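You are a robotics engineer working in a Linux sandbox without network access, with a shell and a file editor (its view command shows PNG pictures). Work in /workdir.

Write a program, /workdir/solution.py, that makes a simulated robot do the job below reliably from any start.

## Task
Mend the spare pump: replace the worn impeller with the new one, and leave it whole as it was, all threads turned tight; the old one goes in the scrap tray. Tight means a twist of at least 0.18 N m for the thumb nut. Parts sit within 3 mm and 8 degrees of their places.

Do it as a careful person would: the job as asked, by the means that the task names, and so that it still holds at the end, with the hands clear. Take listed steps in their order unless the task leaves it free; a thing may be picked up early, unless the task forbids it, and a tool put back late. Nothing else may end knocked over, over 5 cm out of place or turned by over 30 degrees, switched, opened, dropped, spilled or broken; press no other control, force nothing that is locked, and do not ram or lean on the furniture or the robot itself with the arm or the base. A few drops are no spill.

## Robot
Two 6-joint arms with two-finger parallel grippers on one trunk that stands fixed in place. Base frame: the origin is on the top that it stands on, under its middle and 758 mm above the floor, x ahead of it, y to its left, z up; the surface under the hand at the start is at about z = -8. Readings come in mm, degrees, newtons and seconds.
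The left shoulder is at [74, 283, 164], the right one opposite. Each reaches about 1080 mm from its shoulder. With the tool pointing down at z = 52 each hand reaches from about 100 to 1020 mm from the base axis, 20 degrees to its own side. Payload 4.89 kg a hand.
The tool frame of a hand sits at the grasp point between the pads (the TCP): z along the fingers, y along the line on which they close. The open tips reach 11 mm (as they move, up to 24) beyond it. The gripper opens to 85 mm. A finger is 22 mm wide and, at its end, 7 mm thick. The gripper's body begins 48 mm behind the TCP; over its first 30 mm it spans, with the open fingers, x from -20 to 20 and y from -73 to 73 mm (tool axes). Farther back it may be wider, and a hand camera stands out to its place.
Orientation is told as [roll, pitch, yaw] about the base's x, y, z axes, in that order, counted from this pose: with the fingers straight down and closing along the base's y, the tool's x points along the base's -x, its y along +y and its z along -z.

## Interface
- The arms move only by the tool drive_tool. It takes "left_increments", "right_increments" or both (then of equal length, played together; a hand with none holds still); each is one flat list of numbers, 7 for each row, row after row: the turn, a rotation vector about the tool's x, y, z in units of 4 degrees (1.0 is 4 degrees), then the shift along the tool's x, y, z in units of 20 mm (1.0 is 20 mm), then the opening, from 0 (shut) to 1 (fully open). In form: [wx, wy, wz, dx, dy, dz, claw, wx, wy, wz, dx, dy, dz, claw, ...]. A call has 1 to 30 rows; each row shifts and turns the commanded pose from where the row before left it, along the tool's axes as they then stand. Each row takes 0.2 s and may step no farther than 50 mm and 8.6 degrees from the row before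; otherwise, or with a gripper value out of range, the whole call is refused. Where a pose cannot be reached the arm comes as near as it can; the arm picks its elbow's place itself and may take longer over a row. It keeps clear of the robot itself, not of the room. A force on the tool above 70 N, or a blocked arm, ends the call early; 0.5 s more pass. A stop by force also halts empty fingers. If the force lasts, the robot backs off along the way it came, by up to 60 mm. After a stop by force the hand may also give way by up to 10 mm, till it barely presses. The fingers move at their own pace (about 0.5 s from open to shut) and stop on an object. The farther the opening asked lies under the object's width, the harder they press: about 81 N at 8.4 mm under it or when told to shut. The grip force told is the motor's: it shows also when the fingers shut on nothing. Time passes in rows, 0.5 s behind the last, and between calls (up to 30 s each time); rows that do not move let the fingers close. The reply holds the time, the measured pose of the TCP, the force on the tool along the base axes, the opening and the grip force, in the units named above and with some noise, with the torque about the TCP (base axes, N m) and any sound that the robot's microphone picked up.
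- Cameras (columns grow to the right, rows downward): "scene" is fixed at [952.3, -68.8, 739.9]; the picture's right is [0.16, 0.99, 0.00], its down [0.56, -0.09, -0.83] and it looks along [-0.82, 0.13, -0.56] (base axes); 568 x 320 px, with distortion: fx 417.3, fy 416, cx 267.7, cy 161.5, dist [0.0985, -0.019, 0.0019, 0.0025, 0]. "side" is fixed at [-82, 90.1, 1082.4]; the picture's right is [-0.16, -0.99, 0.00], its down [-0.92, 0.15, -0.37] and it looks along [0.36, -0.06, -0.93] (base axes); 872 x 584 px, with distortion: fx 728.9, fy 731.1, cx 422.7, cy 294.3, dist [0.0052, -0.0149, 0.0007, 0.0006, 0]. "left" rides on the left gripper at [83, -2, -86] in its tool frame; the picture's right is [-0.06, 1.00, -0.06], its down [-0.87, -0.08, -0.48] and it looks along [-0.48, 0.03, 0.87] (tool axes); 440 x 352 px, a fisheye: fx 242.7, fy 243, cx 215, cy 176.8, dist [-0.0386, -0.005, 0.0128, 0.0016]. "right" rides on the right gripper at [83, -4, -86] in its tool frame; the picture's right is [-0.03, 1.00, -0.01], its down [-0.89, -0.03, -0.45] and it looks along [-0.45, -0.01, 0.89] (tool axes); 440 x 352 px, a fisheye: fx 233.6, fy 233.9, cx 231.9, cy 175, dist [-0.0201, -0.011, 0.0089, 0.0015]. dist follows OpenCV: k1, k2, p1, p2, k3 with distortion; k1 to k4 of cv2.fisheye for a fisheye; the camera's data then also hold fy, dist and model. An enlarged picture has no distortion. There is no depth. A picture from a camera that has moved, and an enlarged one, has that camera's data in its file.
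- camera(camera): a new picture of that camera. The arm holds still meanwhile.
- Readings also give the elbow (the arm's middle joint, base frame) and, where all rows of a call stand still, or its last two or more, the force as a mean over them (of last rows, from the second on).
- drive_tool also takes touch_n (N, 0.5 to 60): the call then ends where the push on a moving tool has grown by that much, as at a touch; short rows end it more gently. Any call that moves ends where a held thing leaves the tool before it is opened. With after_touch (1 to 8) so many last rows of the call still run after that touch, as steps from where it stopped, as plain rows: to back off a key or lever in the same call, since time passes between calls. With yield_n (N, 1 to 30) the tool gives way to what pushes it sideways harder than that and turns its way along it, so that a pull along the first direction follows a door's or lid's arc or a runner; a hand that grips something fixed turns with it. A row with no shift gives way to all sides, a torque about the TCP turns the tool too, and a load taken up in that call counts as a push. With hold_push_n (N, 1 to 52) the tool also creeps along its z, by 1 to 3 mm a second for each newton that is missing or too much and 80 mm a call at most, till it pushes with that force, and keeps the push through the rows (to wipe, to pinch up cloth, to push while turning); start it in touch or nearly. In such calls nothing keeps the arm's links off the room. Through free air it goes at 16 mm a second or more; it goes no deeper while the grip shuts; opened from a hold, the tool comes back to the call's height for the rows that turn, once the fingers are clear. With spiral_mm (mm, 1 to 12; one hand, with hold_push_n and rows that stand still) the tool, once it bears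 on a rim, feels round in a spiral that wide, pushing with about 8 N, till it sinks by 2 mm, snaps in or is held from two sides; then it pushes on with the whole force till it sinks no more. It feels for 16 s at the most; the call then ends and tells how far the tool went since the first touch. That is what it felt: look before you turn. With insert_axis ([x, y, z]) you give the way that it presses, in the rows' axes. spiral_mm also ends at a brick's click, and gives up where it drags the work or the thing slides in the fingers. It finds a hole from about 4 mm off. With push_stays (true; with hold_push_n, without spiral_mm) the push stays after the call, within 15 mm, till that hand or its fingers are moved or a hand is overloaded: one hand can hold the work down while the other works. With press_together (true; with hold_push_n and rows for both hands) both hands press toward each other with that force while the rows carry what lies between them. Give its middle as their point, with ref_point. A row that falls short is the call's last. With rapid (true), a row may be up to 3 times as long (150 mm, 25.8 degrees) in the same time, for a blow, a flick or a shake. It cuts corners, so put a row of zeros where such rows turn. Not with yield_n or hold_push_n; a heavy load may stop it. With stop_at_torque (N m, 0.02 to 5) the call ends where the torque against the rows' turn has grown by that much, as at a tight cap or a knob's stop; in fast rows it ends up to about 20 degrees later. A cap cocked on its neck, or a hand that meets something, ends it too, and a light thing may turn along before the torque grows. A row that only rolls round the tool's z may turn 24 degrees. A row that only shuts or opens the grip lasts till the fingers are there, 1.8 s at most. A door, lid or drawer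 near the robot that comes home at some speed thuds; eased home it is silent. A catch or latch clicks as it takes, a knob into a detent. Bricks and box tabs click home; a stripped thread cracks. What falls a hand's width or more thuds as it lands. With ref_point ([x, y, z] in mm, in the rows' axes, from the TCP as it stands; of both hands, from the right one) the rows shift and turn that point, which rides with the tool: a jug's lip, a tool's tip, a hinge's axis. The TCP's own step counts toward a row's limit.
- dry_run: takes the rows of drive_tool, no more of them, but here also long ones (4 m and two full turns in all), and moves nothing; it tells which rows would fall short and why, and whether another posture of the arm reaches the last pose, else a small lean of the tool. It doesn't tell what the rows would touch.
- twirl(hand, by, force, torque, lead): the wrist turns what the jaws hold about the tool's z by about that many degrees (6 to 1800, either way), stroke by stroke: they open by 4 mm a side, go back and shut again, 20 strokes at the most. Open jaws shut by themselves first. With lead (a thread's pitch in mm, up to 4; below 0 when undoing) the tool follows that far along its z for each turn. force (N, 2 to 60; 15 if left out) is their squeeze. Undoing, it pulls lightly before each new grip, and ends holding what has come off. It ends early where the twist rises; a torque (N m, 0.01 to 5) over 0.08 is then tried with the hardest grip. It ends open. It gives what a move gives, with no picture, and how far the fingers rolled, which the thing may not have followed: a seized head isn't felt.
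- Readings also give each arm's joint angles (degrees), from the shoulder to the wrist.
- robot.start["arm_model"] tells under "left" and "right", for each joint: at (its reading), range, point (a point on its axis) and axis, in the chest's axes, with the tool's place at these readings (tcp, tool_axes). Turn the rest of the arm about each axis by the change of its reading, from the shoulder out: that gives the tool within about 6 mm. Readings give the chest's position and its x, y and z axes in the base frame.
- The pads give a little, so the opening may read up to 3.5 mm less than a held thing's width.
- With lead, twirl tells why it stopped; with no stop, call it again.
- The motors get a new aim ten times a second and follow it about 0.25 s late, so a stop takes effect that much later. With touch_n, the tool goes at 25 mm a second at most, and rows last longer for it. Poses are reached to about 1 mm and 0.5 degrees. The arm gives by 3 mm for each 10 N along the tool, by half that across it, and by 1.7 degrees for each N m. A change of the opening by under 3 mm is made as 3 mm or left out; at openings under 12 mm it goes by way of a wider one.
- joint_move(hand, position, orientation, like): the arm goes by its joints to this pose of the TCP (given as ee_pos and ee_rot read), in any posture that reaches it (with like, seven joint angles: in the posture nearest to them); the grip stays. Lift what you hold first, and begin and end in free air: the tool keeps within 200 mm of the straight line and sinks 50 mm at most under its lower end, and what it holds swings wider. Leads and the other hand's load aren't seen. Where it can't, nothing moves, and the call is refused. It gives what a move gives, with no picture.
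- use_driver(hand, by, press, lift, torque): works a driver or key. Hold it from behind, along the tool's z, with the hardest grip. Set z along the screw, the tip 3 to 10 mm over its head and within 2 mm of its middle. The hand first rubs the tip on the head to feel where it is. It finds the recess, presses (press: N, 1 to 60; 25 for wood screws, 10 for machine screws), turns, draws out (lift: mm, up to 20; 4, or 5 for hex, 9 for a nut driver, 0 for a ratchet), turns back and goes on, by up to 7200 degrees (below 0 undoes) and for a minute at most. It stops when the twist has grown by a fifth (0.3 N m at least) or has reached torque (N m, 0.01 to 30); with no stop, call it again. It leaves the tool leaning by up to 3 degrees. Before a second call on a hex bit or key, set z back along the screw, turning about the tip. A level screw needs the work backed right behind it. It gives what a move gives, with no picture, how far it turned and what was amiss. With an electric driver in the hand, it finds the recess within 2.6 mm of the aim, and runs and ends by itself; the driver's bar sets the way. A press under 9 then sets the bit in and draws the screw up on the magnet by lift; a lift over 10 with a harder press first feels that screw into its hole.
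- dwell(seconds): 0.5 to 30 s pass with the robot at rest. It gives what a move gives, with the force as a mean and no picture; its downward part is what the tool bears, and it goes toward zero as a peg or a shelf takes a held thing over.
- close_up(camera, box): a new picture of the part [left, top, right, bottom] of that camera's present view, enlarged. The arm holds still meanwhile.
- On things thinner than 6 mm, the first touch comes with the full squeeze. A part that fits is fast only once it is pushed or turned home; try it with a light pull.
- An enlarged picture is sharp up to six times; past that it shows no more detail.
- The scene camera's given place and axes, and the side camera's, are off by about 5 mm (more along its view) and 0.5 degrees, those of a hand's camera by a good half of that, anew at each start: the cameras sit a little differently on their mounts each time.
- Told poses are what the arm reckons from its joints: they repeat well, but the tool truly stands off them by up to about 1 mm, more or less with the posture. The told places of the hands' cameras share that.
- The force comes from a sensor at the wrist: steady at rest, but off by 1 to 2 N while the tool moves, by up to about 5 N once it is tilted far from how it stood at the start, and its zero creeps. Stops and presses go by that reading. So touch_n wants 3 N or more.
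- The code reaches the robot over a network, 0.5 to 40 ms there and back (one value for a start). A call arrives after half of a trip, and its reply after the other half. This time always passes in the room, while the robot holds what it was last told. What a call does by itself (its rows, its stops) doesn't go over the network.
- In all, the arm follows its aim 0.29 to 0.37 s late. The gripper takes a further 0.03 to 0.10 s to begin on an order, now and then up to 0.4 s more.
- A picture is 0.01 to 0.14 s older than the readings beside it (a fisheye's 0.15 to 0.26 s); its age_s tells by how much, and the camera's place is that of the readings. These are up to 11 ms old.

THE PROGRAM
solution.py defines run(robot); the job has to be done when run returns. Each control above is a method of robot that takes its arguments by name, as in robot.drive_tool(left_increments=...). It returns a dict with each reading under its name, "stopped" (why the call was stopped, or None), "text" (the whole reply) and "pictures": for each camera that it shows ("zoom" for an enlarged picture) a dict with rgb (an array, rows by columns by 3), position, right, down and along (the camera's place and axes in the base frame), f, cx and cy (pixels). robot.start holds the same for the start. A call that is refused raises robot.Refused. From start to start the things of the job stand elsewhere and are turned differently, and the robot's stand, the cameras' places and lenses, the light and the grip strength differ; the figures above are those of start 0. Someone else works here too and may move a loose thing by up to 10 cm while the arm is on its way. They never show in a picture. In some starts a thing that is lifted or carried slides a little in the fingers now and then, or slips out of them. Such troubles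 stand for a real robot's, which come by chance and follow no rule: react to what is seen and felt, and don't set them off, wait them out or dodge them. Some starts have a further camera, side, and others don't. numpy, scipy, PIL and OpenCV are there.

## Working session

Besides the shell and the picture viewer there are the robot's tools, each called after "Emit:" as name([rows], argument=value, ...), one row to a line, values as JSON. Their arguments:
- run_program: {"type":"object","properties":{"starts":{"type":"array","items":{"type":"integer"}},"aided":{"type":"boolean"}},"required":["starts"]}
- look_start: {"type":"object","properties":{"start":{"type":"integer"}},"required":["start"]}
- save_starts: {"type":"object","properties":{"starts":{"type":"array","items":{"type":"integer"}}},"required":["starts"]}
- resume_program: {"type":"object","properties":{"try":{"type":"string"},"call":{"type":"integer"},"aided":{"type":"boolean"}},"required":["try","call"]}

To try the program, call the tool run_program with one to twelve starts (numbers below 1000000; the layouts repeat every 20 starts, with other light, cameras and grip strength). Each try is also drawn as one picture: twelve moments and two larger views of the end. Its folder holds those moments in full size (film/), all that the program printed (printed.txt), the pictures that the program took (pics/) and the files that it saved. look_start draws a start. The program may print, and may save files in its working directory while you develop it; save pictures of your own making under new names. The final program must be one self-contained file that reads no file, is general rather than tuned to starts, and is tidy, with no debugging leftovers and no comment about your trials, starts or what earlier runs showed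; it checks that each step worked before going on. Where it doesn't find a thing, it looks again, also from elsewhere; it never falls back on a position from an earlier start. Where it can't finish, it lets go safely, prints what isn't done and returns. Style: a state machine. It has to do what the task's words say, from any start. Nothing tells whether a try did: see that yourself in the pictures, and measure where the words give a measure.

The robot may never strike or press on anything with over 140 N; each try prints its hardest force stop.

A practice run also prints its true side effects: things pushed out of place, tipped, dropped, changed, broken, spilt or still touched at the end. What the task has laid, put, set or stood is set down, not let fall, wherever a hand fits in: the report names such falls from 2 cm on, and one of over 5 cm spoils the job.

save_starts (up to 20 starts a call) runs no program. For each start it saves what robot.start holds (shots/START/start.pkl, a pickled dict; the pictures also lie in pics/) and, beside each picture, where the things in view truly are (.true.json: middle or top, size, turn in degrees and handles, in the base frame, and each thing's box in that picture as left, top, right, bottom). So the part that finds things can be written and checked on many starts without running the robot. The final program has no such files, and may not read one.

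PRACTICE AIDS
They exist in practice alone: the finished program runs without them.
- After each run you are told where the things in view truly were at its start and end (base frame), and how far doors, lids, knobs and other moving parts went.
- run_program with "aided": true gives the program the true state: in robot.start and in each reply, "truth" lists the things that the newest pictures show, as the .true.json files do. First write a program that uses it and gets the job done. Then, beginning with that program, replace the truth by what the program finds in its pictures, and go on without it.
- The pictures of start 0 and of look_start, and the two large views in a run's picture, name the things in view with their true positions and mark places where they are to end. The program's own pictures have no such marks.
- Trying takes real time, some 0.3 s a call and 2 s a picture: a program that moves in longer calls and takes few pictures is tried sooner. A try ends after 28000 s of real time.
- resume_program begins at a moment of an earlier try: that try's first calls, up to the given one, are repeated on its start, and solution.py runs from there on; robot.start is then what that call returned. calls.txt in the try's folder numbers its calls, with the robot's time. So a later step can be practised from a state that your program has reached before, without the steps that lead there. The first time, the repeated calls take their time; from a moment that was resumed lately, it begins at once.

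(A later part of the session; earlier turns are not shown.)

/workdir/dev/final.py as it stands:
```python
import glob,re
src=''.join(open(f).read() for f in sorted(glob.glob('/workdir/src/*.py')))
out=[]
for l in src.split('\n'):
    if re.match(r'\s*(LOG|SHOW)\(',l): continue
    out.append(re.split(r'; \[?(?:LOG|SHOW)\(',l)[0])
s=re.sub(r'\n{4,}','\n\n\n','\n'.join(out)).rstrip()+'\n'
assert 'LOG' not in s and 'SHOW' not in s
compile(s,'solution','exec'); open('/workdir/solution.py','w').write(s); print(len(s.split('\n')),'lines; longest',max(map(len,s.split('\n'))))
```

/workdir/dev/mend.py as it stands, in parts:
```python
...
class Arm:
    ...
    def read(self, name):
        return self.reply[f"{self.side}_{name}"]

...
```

```bash
cd /workdir && python3 dev/final.py && python3 - <<'E'
import ast,re,builtins,symtable
s=open('solution.py').read(); t=ast.parse(s)
defs=[n.name for n in ast.walk(t) if isinstance(n,(ast.FunctionDef,ast.ClassDef))]+[x.id for n in t.body if isinstance(n,ast.Assign) for g in n.targets for x in ast.walk(g) if isinstance(x,ast.Name)]
print('unused',[d for d in defs if len(re.findall(r'\b'+d+r'\b',s))<2 and not d.startswith('__')])
g={}; exec(s,g)
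def walk(tb):
    for y in tb.get_symbols():
        if y.is_global() and y.get_name() not in g and not hasattr(builtins,y.get_name()): print('undefined',y.get_name())
    for c in tb.get_children(): walk(c)
walk(symtable.symtable(s,'s','exec'))
job=[n for n in t.body if isinstance(n,ast.ClassDef) and n.name=='Job'][0]
A=[n for n in ast.walk(job) if isinstance(n,ast.Attribute) and isinstance(n.value,ast.Name) and n.value.id=='self']
print('missing',{a.attr for a in A}-{a.attr for a in A if isinstance(a.ctx,ast.Store)}-set(dir(g['Job'])))
for f in ast.walk(t):
    if isinstance(f,ast.FunctionDef):
        N=[n for n in ast.walk(f) if isinstance(n,ast.Name)]
        u={n.id for n in N if isinstance(n.ctx,ast.Store)}-{n.id for n in N if isinstance(n.ctx,ast.Load)}-{'_'}
        if u: print(f.name,u)
E
awk 'length>120{print NR": "$0}' solution.py; grep -n -i "truth\|open(\|pickle" solution.py; head -16 solution.py; cp solution.py dev/solution_057.py
```

```text
1885 lines; longest 120
unused ['run']
undefined self
missing set()
"""Mends the spare pump: takes it apart down to the worn impeller, swaps that for the new one and rebuilds it.

The left arm does the work. Things are found by fitting edge models of the parts to the pictures of its hand camera;
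heights are found by touch. Job is the state machine: each state does one step, checks it and returns the next state,
and a step that fails raises Trouble, which leads to the state recover.
"""

import itertools
import math
from dataclasses import dataclass, replace

import cv2
import numpy as np


# ---------------------------------------------------------------- geometry
```

```bash
cd /workdir && python3 - <<'E'
import symtable
s=open('solution.py').read()
def walk(tb,p=''):
    for y in tb.get_symbols():
        if y.get_name()=='self' and y.is_global(): print(p,tb.get_name(),tb.get_lineno(),s.split('\n')[tb.get_lineno()-1])
    for c in tb.get_children(): walk(c,p+'/'+tb.get_name())
walk(symtable.symtable(s,'s','exec'))
E
```

```text
/top/Body top 207     def top(self):
```

Emit:
run_program(starts=[310,311,312,313,314,315,316,317,318,319], aided=false)

```text
start 310: the program ran to its end; ended at 1062 s after 473 calls; force stops 0; side effects: none; picture: runs/057_start310/film.png
truly, at the start (base frame, mm): spare pump foot middle [211.0, -24.0, 68.0], turned -145.0 degrees; impeller middle [186.0, 141.0, 15.0], turned -89.0 degrees; stage bowl middle [210.0, -23.0, 62.0], turned -145.0 degrees; stage bowl middle [210.0, -23.0, 90.0], turned -145.0 degrees; pump head middle [210.0, -23.0, 123.0], turned -145.0 degrees; thumb nut middle [248.0, 3.0, 131.0], turned 158.0 degrees; thumb nut middle [173.0, -50.0, 132.0], turned -127.0 degrees; scrap top [149.0, -280.0, 5.0], turned 87.0 degrees; spare pump leaflet middle [434.0, -240.0, 117.0], turned -91.0 degrees; light bulb box middle [516.0, 235.0, 40.0], turned -169.0 degrees
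truly, at the end (base frame, mm): spare pump foot middle [210.0, -24.0, 68.0], turned -145.0 degrees; impeller middle [210.0, -24.0, 59.0], turned 37.0 degrees; stage bowl middle [210.0, -23.0, 62.0], turned 138.0 degrees; stage bowl middle [210.0, -23.0, 90.0], turned 136.0 degrees; pump head middle [210.0, -23.0, 123.0], turned -146.0 degrees; thumb nut middle [248.0, 3.0, 130.0], turned 105.0 degrees; thumb nut middle [172.0, -49.0, 130.0], turned -159.0 degrees; worn impeller middle [149.0, -282.0, 19.0], turned 78.0 degrees; scrap top [150.0, -281.0, 5.0], turned 87.0 degrees; pump parts board middle [214.0, -2.0, -3.0], turned -93.0 degrees; spare pump leaflet middle [434.0, -240.0, 117.0], turned -91.0 degrees

start 311: the program ran to its end; ended at 1224 s after 538 calls; force stops 0; side effects: none; picture: runs/057_start311/film.png
truly, at the start (base frame, mm): spare pump foot middle [275.0, -21.0, 69.0], turned -65.0 degrees; impeller middle [315.0, 230.0, 18.0], turned 157.0 degrees; stage bowl middle [275.0, -21.0, 63.0], turned -65.0 degrees; stage bowl middle [275.0, -21.0, 89.0], turned -65.0 degrees; pump head middle [275.0, -21.0, 121.0], turned -65.0 degrees; thumb nut middle [255.0, 22.0, 129.0], turned 178.0 degrees; thumb nut middle [295.0, -64.0, 130.0], turned -111.0 degrees; scrap top [182.0, -237.0, 9.0], turned 81.0 degrees; spare pump leaflet middle [489.0, -270.0, 123.0], turned -101.0 degrees; putty carton middle [538.0, 186.0, 92.0], turned 7.0 degrees; starch bottle middle [494.0, 50.0, 111.0], turned -50.0 degrees; preserve jar middle [585.0, 487.0, 108.0], turned -43.0 degrees
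truly, at the end (base frame, mm): spare pump foot middle [276.0, -22.0, 69.0], turned -65.0 degrees; impeller middle [275.0, -22.0, 60.0], turned 115.0 degrees; stage bowl middle [275.0, -22.0, 63.0], turned -55.0 degrees; stage bowl middle [275.0, -23.0, 89.0], turned -65.0 degrees; pump head middle [275.0, -22.0, 121.0], turned -66.0 degrees; thumb nut middle [255.0, 22.0, 128.0], turned -6.0 degrees; thumb nut middle [295.0, -65.0, 128.0], turned -119.0 degrees; worn impeller middle [182.0, -239.0, 22.0], turned -98.0 degrees; scrap top [182.0, -237.0, 9.0], turned 81.0 degrees; starch bottle middle [494.0, 50.0, 111.0], turned -50.0 degrees; pump parts board middle [261.0, 54.0, 2.0], turned -97.0 degrees; putty carton middle [538.0, 186.0, 92.0], turned 7.0 degrees
set_aside: the left hand did not get to [295. 138. 221.]: stopped in row 4 (left hand): the held thing left the tool; the commanded pose is now the measured one
lift_off: the pump head slipped out of the fingers
start_thread: the left hand did not get to [274. -21. 210.]: stopped in row 12 (left hand): the held thing left the tool; the commanded pose is now the measured one

start 312: the program ran to its end; ended at 953 s after 422 calls; force stops 0; side effects: none; picture: runs/057_start312/film.png
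truly, at the start (base frame, mm): spare pump foot middle [318.0, -51.0, 73.0], turned -49.0 degrees; impeller middle [291.0, 111.0, 19.0], turned -132.0 degrees; stage bowl middle [318.0, -51.0, 67.0], turned -49.0 degrees; stage bowl middle [318.0, -51.0, 95.0], turned -49.0 degrees; pump head middle [318.0, -51.0, 128.0], turned -49.0 degrees; thumb nut middle [286.0, -15.0, 136.0], turned 55.0 degrees; thumb nut middle [349.0, -88.0, 137.0], turned 51.0 degrees; scrap top [285.0, -285.0, 9.0], turned 88.0 degrees; spare pump leaflet middle [599.0, -285.0, 123.0], turned -79.0 degrees; light bulb box middle [532.0, 69.0, 45.0], turned 14.0 degrees; preserve jar middle [526.0, 378.0, 109.0], turned -49.0 degrees; scrap tray middle [285.0, -285.0, 17.0], turned 88.0 degrees; pump parts board middle [295.0, -9.0, 2.0], turned -82.0 degrees
truly, at the end (base frame, mm): spare pump foot middle [318.0, -51.0, 73.0], turned -49.0 degrees; impeller middle [318.0, -51.0, 64.0], turned -169.0 degrees; stage bowl middle [319.0, -51.0, 67.0], turned -58.0 degrees; stage bowl middle [319.0, -51.0, 95.0], turned -51.0 degrees; pump head middle [319.0, -51.0, 128.0], turned -50.0 degrees; thumb nut middle [287.0, -14.0, 136.0], turned 22.0 degrees; thumb nut middle [350.0, -87.0, 136.0], turned 44.0 degrees; worn impeller middle [285.0, -285.0, 22.0], turned -92.0 degrees; scrap top [286.0, -285.0, 9.0], turned 88.0 degrees; pump parts board middle [296.0, -9.0, 2.0], turned -82.0 degrees; light bulb box middle [532.0, 69.0, 45.0], turned 14.0 degrees

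start 313: the program ran to its end; ended at 910 s after 408 calls; force stops 0; side effects: none; picture: runs/057_start313/film.png
truly, at the start (base frame, mm): spare pump foot middle [239.0, -162.0, 65.0], turned -78.0 degrees; stage bowl middle [239.0, -162.0, 59.0], turned -78.0 degrees; impeller middle [205.0, 67.0, 12.0], turned -174.0 degrees; stage bowl middle [239.0, -162.0, 86.0], turned -78.0 degrees; pump head middle [239.0, -162.0, 119.0], turned -78.0 degrees; thumb nut middle [229.0, -116.0, 128.0], turned 74.0 degrees; thumb nut middle [248.0, -208.0, 128.0], turned 40.0 degrees; scrap top [229.0, -333.0, 3.0], turned 101.0 degrees; spare pump leaflet middle [495.0, -224.0, 118.0], turned -80.0 degrees
truly, at the end (base frame, mm): spare pump foot middle [239.0, -162.0, 65.0], turned -79.0 degrees; stage bowl middle [239.0, -162.0, 59.0], turned -82.0 degrees; impeller middle [239.0, -162.0, 83.0], turned -142.0 degrees; stage bowl middle [239.0, -161.0, 86.0], turned -82.0 degrees; pump head middle [239.0, -162.0, 119.0], turned -79.0 degrees; thumb nut middle [229.0, -115.0, 126.0], turned -96.0 degrees; thumb nut middle [247.0, -208.0, 126.0], turned -143.0 degrees; worn impeller middle [228.0, -332.0, 16.0], turned -97.0 degrees; scrap top [229.0, -333.0, 3.0], turned 101.0 degrees; pump parts board middle [223.0, -30.0, -5.0], turned -79.0 degrees
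fit_on: the left hand did not get to [ 256. -242.  208.]: stopped in row 5 (left hand): the held thing left the tool; the commanded pose is now the measured one

start 314: the program ran to its end; ended at 1071 s after 446 calls; force stops 0; side effects: none; picture: runs/057_start314/film.png
truly, at the start (base frame, mm): spare pump foot middle [319.0, 118.0, 70.0], turned -97.0 degrees; impeller middle [272.0, -11.0, 20.0], turned -173.0 degrees; stage bowl middle [319.0, 118.0, 64.0], turned -97.0 degrees; stage bowl middle [319.0, 118.0, 90.0], turned -97.0 degrees; pump head middle [319.0, 117.0, 122.0], turned -97.0 degrees; thumb nut middle [324.0, 166.0, 130.0], turned -125.0 degrees; thumb nut middle [313.0, 71.0, 128.0], turned -97.0 degrees; scrap top [293.0, -306.0, 11.0], turned -75.0 degrees; light bulb box middle [485.0, 433.0, 45.0], turned 93.0 degrees; spare pump leaflet middle [566.0, -205.0, 122.0], turned -86.0 degrees; pump parts board middle [294.0, -21.0, 3.0], turned -80.0 degrees
truly, at the end (base frame, mm): spare pump foot middle [318.0, 119.0, 70.0], turned -97.0 degrees; impeller middle [318.0, 119.0, 61.0], turned 83.0 degrees; stage bowl middle [318.0, 119.0, 64.0], turned -97.0 degrees; stage bowl middle [318.0, 119.0, 90.0], turned -97.0 degrees; pump head middle [318.0, 119.0, 122.0], turned -97.0 degrees; thumb nut middle [323.0, 167.0, 129.0], turned -3.0 degrees; thumb nut middle [312.0, 72.0, 128.0], turned 119.0 degrees; worn impeller middle [294.0, -307.0, 23.0], turned -92.0 degrees; scrap top [293.0, -306.0, 11.0], turned -75.0 degrees; pump parts board middle [294.0, -21.0, 3.0], turned -80.0 degrees

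start 315: the program ran to its end; ended at 1002 s after 441 calls; force stops 0; side effects: none; picture: runs/057_start315/film.png
truly, at the start (base frame, mm): spare pump foot middle [256.0, -156.0, 67.0], turned -85.0 degrees; stage bowl middle [256.0, -156.0, 61.0], turned -85.0 degrees; impeller middle [324.0, 17.0, 14.0], turned 65.0 degrees; stage bowl middle [256.0, -156.0, 89.0], turned -85.0 degrees; pump head middle [256.0, -156.0, 122.0], turned -85.0 degrees; thumb nut middle [252.0, -108.0, 130.0], turned -101.0 degrees; thumb nut middle [260.0, -204.0, 128.0], turned -85.0 degrees; scrap top [198.0, -342.0, 5.0], turned 168.0 degrees; floor soap bottle middle [625.0, -6.0, 99.0], turned -179.0 degrees; spare pump leaflet middle [497.0, -331.0, 120.0], turned -101.0 degrees; pump parts board middle [305.0, -48.0, -3.0], turned -99.0 degrees
truly, at the end (base frame, mm): spare pump foot middle [257.0, -156.0, 67.0], turned -85.0 degrees; stage bowl middle [256.0, -157.0, 61.0], turned -86.0 degrees; impeller middle [257.0, -156.0, 85.0], turned 33.0 degrees; stage bowl middle [256.0, -156.0, 89.0], turned -94.0 degrees; pump head middle [256.0, -156.0, 121.0], turned -86.0 degrees; thumb nut middle [253.0, -108.0, 129.0], turned 16.0 degrees; thumb nut middle [260.0, -204.0, 129.0], turned -180.0 degrees; worn impeller middle [198.0, -343.0, 18.0], turned -100.0 degrees; scrap top [199.0, -343.0, 5.0], turned 168.0 degrees; pump parts board middle [306.0, -49.0, -3.0], turned -99.0 degrees
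set_aside: the thumb nut slipped out of the fingers

start 316: the program ran to its end; ended at 960 s after 407 calls; force stops 0; side effects: none; picture: runs/057_start316/film.png
truly, at the start (base frame, mm): spare pump foot middle [381.0, -134.0, 60.0], turned -92.0 degrees; stage bowl middle [381.0, -134.0, 55.0], turned -92.0 degrees; impeller middle [338.0, 82.0, 11.0], turned 179.0 degrees; stage bowl middle [381.0, -134.0, 80.0], turned -92.0 degrees; pump head middle [381.0, -133.0, 111.0], turned -92.0 degrees; thumb nut middle [382.0, -88.0, 118.0], turned -92.0 degrees; thumb nut middle [379.0, -180.0, 118.0], turned 50.0 degrees; scrap top [318.0, -283.0, 2.0], turned -84.0 degrees; spare pump leaflet middle [591.0, -199.0, 114.0], turned -83.0 degrees; scrap tray middle [318.0, -283.0, 11.0], turned -84.0 degrees; pump parts board middle [308.0, 1.0, -5.0], turned -80.0 degrees
truly, at the end (base frame, mm): spare pump foot middle [380.0, -134.0, 60.0], turned -97.0 degrees; stage bowl middle [380.0, -135.0, 55.0], turned -97.0 degrees; impeller middle [380.0, -134.0, 77.0], turned 142.0 degrees; stage bowl middle [380.0, -135.0, 80.0], turned -100.0 degrees; pump head middle [379.0, -134.0, 111.0], turned -98.0 degrees; thumb nut middle [386.0, -88.0, 118.0], turned -88.0 degrees; thumb nut middle [374.0, -180.0, 118.0], turned 130.0 degrees; worn impeller middle [318.0, -284.0, 15.0], turned -90.0 degrees; scrap top [319.0, -284.0, 2.0], turned -84.0 degrees; pump parts board middle [309.0, 1.0, -5.0], turned -80.0 degrees

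start 317: the program ran to its end; ended at 1161 s after 499 calls; force stops 0; side effects: none; picture: runs/057_start317/film.png
truly, at the start (base frame, mm): spare pump foot middle [316.0, -8.0, 64.0], turned -61.0 degrees; impeller middle [207.0, 202.0, 17.0], turned 81.0 degrees; stage bowl middle [315.0, -8.0, 59.0], turned -61.0 degrees; stage bowl middle [315.0, -8.0, 83.0], turned -61.0 degrees; pump head middle [315.0, -8.0, 112.0], turned -61.0 degrees; thumb nut middle [294.0, 31.0, 120.0], turned -89.0 degrees; thumb nut middle [337.0, -47.0, 120.0], turned 52.0 degrees; scrap top [294.0, -268.0, 10.0], turned -161.0 degrees; tomato seedling middle [498.0, 186.0, 55.0], turned 159.0 degrees; spare pump leaflet middle [569.0, -102.0, 120.0], turned -77.0 degrees; scrap tray middle [294.0, -268.0, 19.0], turned -161.0 degrees; pump parts board middle [288.0, 38.0, 2.0], turned -81.0 degrees
truly, at the end (base frame, mm): spare pump foot middle [316.0, -8.0, 64.0], turned -61.0 degrees; impeller middle [315.0, -8.0, 56.0], turned 109.0 degrees; stage bowl middle [315.0, -8.0, 59.0], turned -59.0 degrees; stage bowl middle [315.0, -8.0, 83.0], turned -59.0 degrees; pump head middle [315.0, -9.0, 112.0], turned -61.0 degrees; thumb nut middle [294.0, 31.0, 119.0], turned 166.0 degrees; thumb nut middle [337.0, -47.0, 119.0], turned -39.0 degrees; worn impeller middle [294.0, -269.0, 21.0], turned -90.0 degrees; scrap top [294.0, -269.0, 10.0], turned -161.0 degrees; pump parts board middle [288.0, 38.0, 2.0], turned -81.0 degrees; spare pump leaflet middle [569.0, -102.0, 120.0], turned -77.0 degrees
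set_aside: the hand was stopped on its way down: stopped in row 7 (left hand): the held thing left the tool; the commanded pose is now the measured one

start 318: the program ran to its end; ended at 958 s after 413 calls; force stops 0; side effects: none; picture: runs/057_start318/film.png
truly, at the start (base frame, mm): spare pump foot middle [278.0, 82.0, 72.0], turned -76.0 degrees; stage bowl middle [277.0, 82.0, 66.0], turned -76.0 degrees; impeller middle [287.0, 269.0, 15.0], turned -156.0 degrees; stage bowl middle [277.0, 82.0, 95.0], turned -76.0 degrees; pump head middle [277.0, 81.0, 131.0], turned -76.0 degrees; thumb nut middle [265.0, 129.0, 140.0], turned -86.0 degrees; thumb nut middle [289.0, 34.0, 138.0], turned -76.0 degrees; scrap top [267.0, -152.0, 5.0], turned 165.0 degrees; spare pump leaflet middle [585.0, -143.0, 121.0], turned -84.0 degrees; scrap tray middle [267.0, -152.0, 15.0], turned 165.0 degrees
truly, at the end (base frame, mm): spare pump foot middle [277.0, 81.0, 72.0], turned -76.0 degrees; stage bowl middle [277.0, 81.0, 66.0], turned -76.0 degrees; impeller middle [277.0, 81.0, 92.0], turned 164.0 degrees; stage bowl middle [277.0, 81.0, 95.0], turned -79.0 degrees; pump head middle [277.0, 81.0, 131.0], turned -77.0 degrees; thumb nut middle [265.0, 129.0, 139.0], turned 148.0 degrees; thumb nut middle [289.0, 34.0, 139.0], turned 36.0 degrees; worn impeller middle [268.0, -154.0, 20.0], turned -88.0 degrees; scrap top [267.0, -153.0, 5.0], turned 165.0 degrees; scrap tray middle [267.0, -153.0, 15.0], turned 165.0 degrees; pump parts board middle [287.0, 131.0, -3.0], turned -88.0 degrees
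set_aside: the left hand did not get to [307. -49. 218.]: stopped in row 8 (left hand): the held thing left the tool; the commanded pose is now the measured one

start 319: the program ran to its end; ended at 1273 s after 526 calls; force stops 0; side effects: none; picture: runs/057_start319/film.png
truly, at the start (base frame, mm): spare pump foot middle [322.0, -109.0, 62.0], turned -78.0 degrees; impeller middle [279.0, 22.0, 14.0], turned -132.0 degrees; stage bowl middle [321.0, -110.0, 57.0], turned -78.0 degrees; stage bowl middle [321.0, -110.0, 82.0], turned -78.0 degrees; pump head middle [321.0, -110.0, 112.0], turned -78.0 degrees; thumb nut middle [311.0, -63.0, 118.0], turned -78.0 degrees; thumb nut middle [331.0, -156.0, 118.0], turned -78.0 degrees; scrap top [283.0, -289.0, 6.0], turned 106.0 degrees; starch bottle middle [543.0, 106.0, 108.0], turned -137.0 degrees; putty carton middle [316.0, -500.0, 89.0], turned -31.0 degrees; spare pump leaflet middle [541.0, -234.0, 120.0], turned -85.0 degrees
truly, at the end (base frame, mm): spare pump foot middle [322.0, -109.0, 62.0], turned -77.0 degrees; impeller middle [321.0, -110.0, 54.0], turned -139.0 degrees; stage bowl middle [322.0, -110.0, 57.0], turned -75.0 degrees; stage bowl middle [321.0, -109.0, 82.0], turned -74.0 degrees; pump head middle [321.0, -109.0, 111.0], turned -78.0 degrees; thumb nut middle [311.0, -63.0, 118.0], turned 132.0 degrees; thumb nut middle [332.0, -156.0, 118.0], turned -155.0 degrees; worn impeller middle [284.0, -289.0, 18.0], turned -92.0 degrees; scrap top [284.0, -290.0, 6.0], turned 106.0 degrees; pump parts board middle [287.0, 16.0, -2.0], turned -84.0 degrees; starch bottle middle [543.0, 106.0, 108.0], turned -137.0 degrees
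set_aside: the hand was stopped on its way down: stopped in row 12 (left hand): the held thing left the tool; the commanded pose is now the measured one
start_thread: the left hand did not get to [ 321. -109.  201.]: stopped in row 12 (left hand): the held thing left the tool; the commanded pose is now the measured one
```

```bash
cd /workdir && cmp solution.py dev/solution_057.py && echo same && python3 -m py_compile solution.py && wc -l solution.py && grep -n -i -E "open\(|truth|pickle|debug|imwrite|\.save\(" solution.py | head; ls -d */ | head -30; ls tries 2>/dev/null | tail -12
```

```text
same
1884 solution.py
__pycache__/
dev/
pics/
runs/
shots/
src/
start0/
```

```bash
cd /workdir && ls runs | tail -12; for d in $(ls -d runs/*057*/ 2>/dev/null); do echo "== $d"; ls $d | head -20; done | head -60; for f in $(find runs -path '*057*' -name printed.txt | sort); do echo "== $f"; tail -n 8 $f; done
```

```text
055_start209
056_start209
057_start310
057_start311
057_start312
057_start313
057_start314
057_start315
057_start316
057_start317
057_start318
057_start319
== runs/057_start310/
calls.txt
film
film.png
pics
printed.txt
solution.py
== runs/057_start311/
calls.txt
film
film.png
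pics
printed.txt
solution.py
== runs/057_start312/
calls.txt
film
film.png
pics
printed.txt
solution.py
== runs/057_start313/
calls.txt
film
film.png
pics
printed.txt
solution.py
== runs/057_start314/
calls.txt
film
film.png
pics
printed.txt
solution.py
== runs/057_start315/
calls.txt
film
film.png
pics
printed.txt
solution.py
== runs/057_start316/
calls.txt
film
film.png
pics
printed.txt
solution.py
== runs/057_start317/
calls.txt
film
film.png
pics
printed.txt
solution.py
== runs/057_start318/
calls.txt
film
film.png
== runs/057_start310/printed.txt
== runs/057_start311/printed.txt
set_aside: the left hand did not get to [295. 138. 221.]: stopped in row 4 (left hand): the held thing left the tool; the commanded pose is now the measured one
lift_off: the pump head slipped out of the fingers
start_thread: the left hand did not get to [274. -21. 210.]: stopped in row 12 (left hand): the held thing left the tool; the commanded pose is now the measured one
== runs/057_start312/printed.txt
== runs/057_start313/printed.txt
fit_on: the left hand did not get to [ 256. -242.  208.]: stopped in row 5 (left hand): the held thing left the tool; the commanded pose is now the measured one
== runs/057_start314/printed.txt
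== runs/057_start315/printed.txt
set_aside: the thumb nut slipped out of the fingers
== runs/057_start316/printed.txt
== runs/057_start317/printed.txt
set_aside: the hand was stopped on its way down: stopped in row 7 (left hand): the held thing left the tool; the commanded pose is now the measured one
== runs/057_start318/printed.txt
set_aside: the left hand did not get to [307. -49. 218.]: stopped in row 8 (left hand): the held thing left the tool; the commanded pose is now the measured one
== runs/057_start319/printed.txt
set_aside: the hand was stopped on its way down: stopped in row 12 (left hand): the held thing left the tool; the commanded pose is now the measured one
start_thread: the left hand did not get to [ 321. -109.  201.]: stopped in row 12 (left hand): the held thing left the tool; the commanded pose is now the measured one
```

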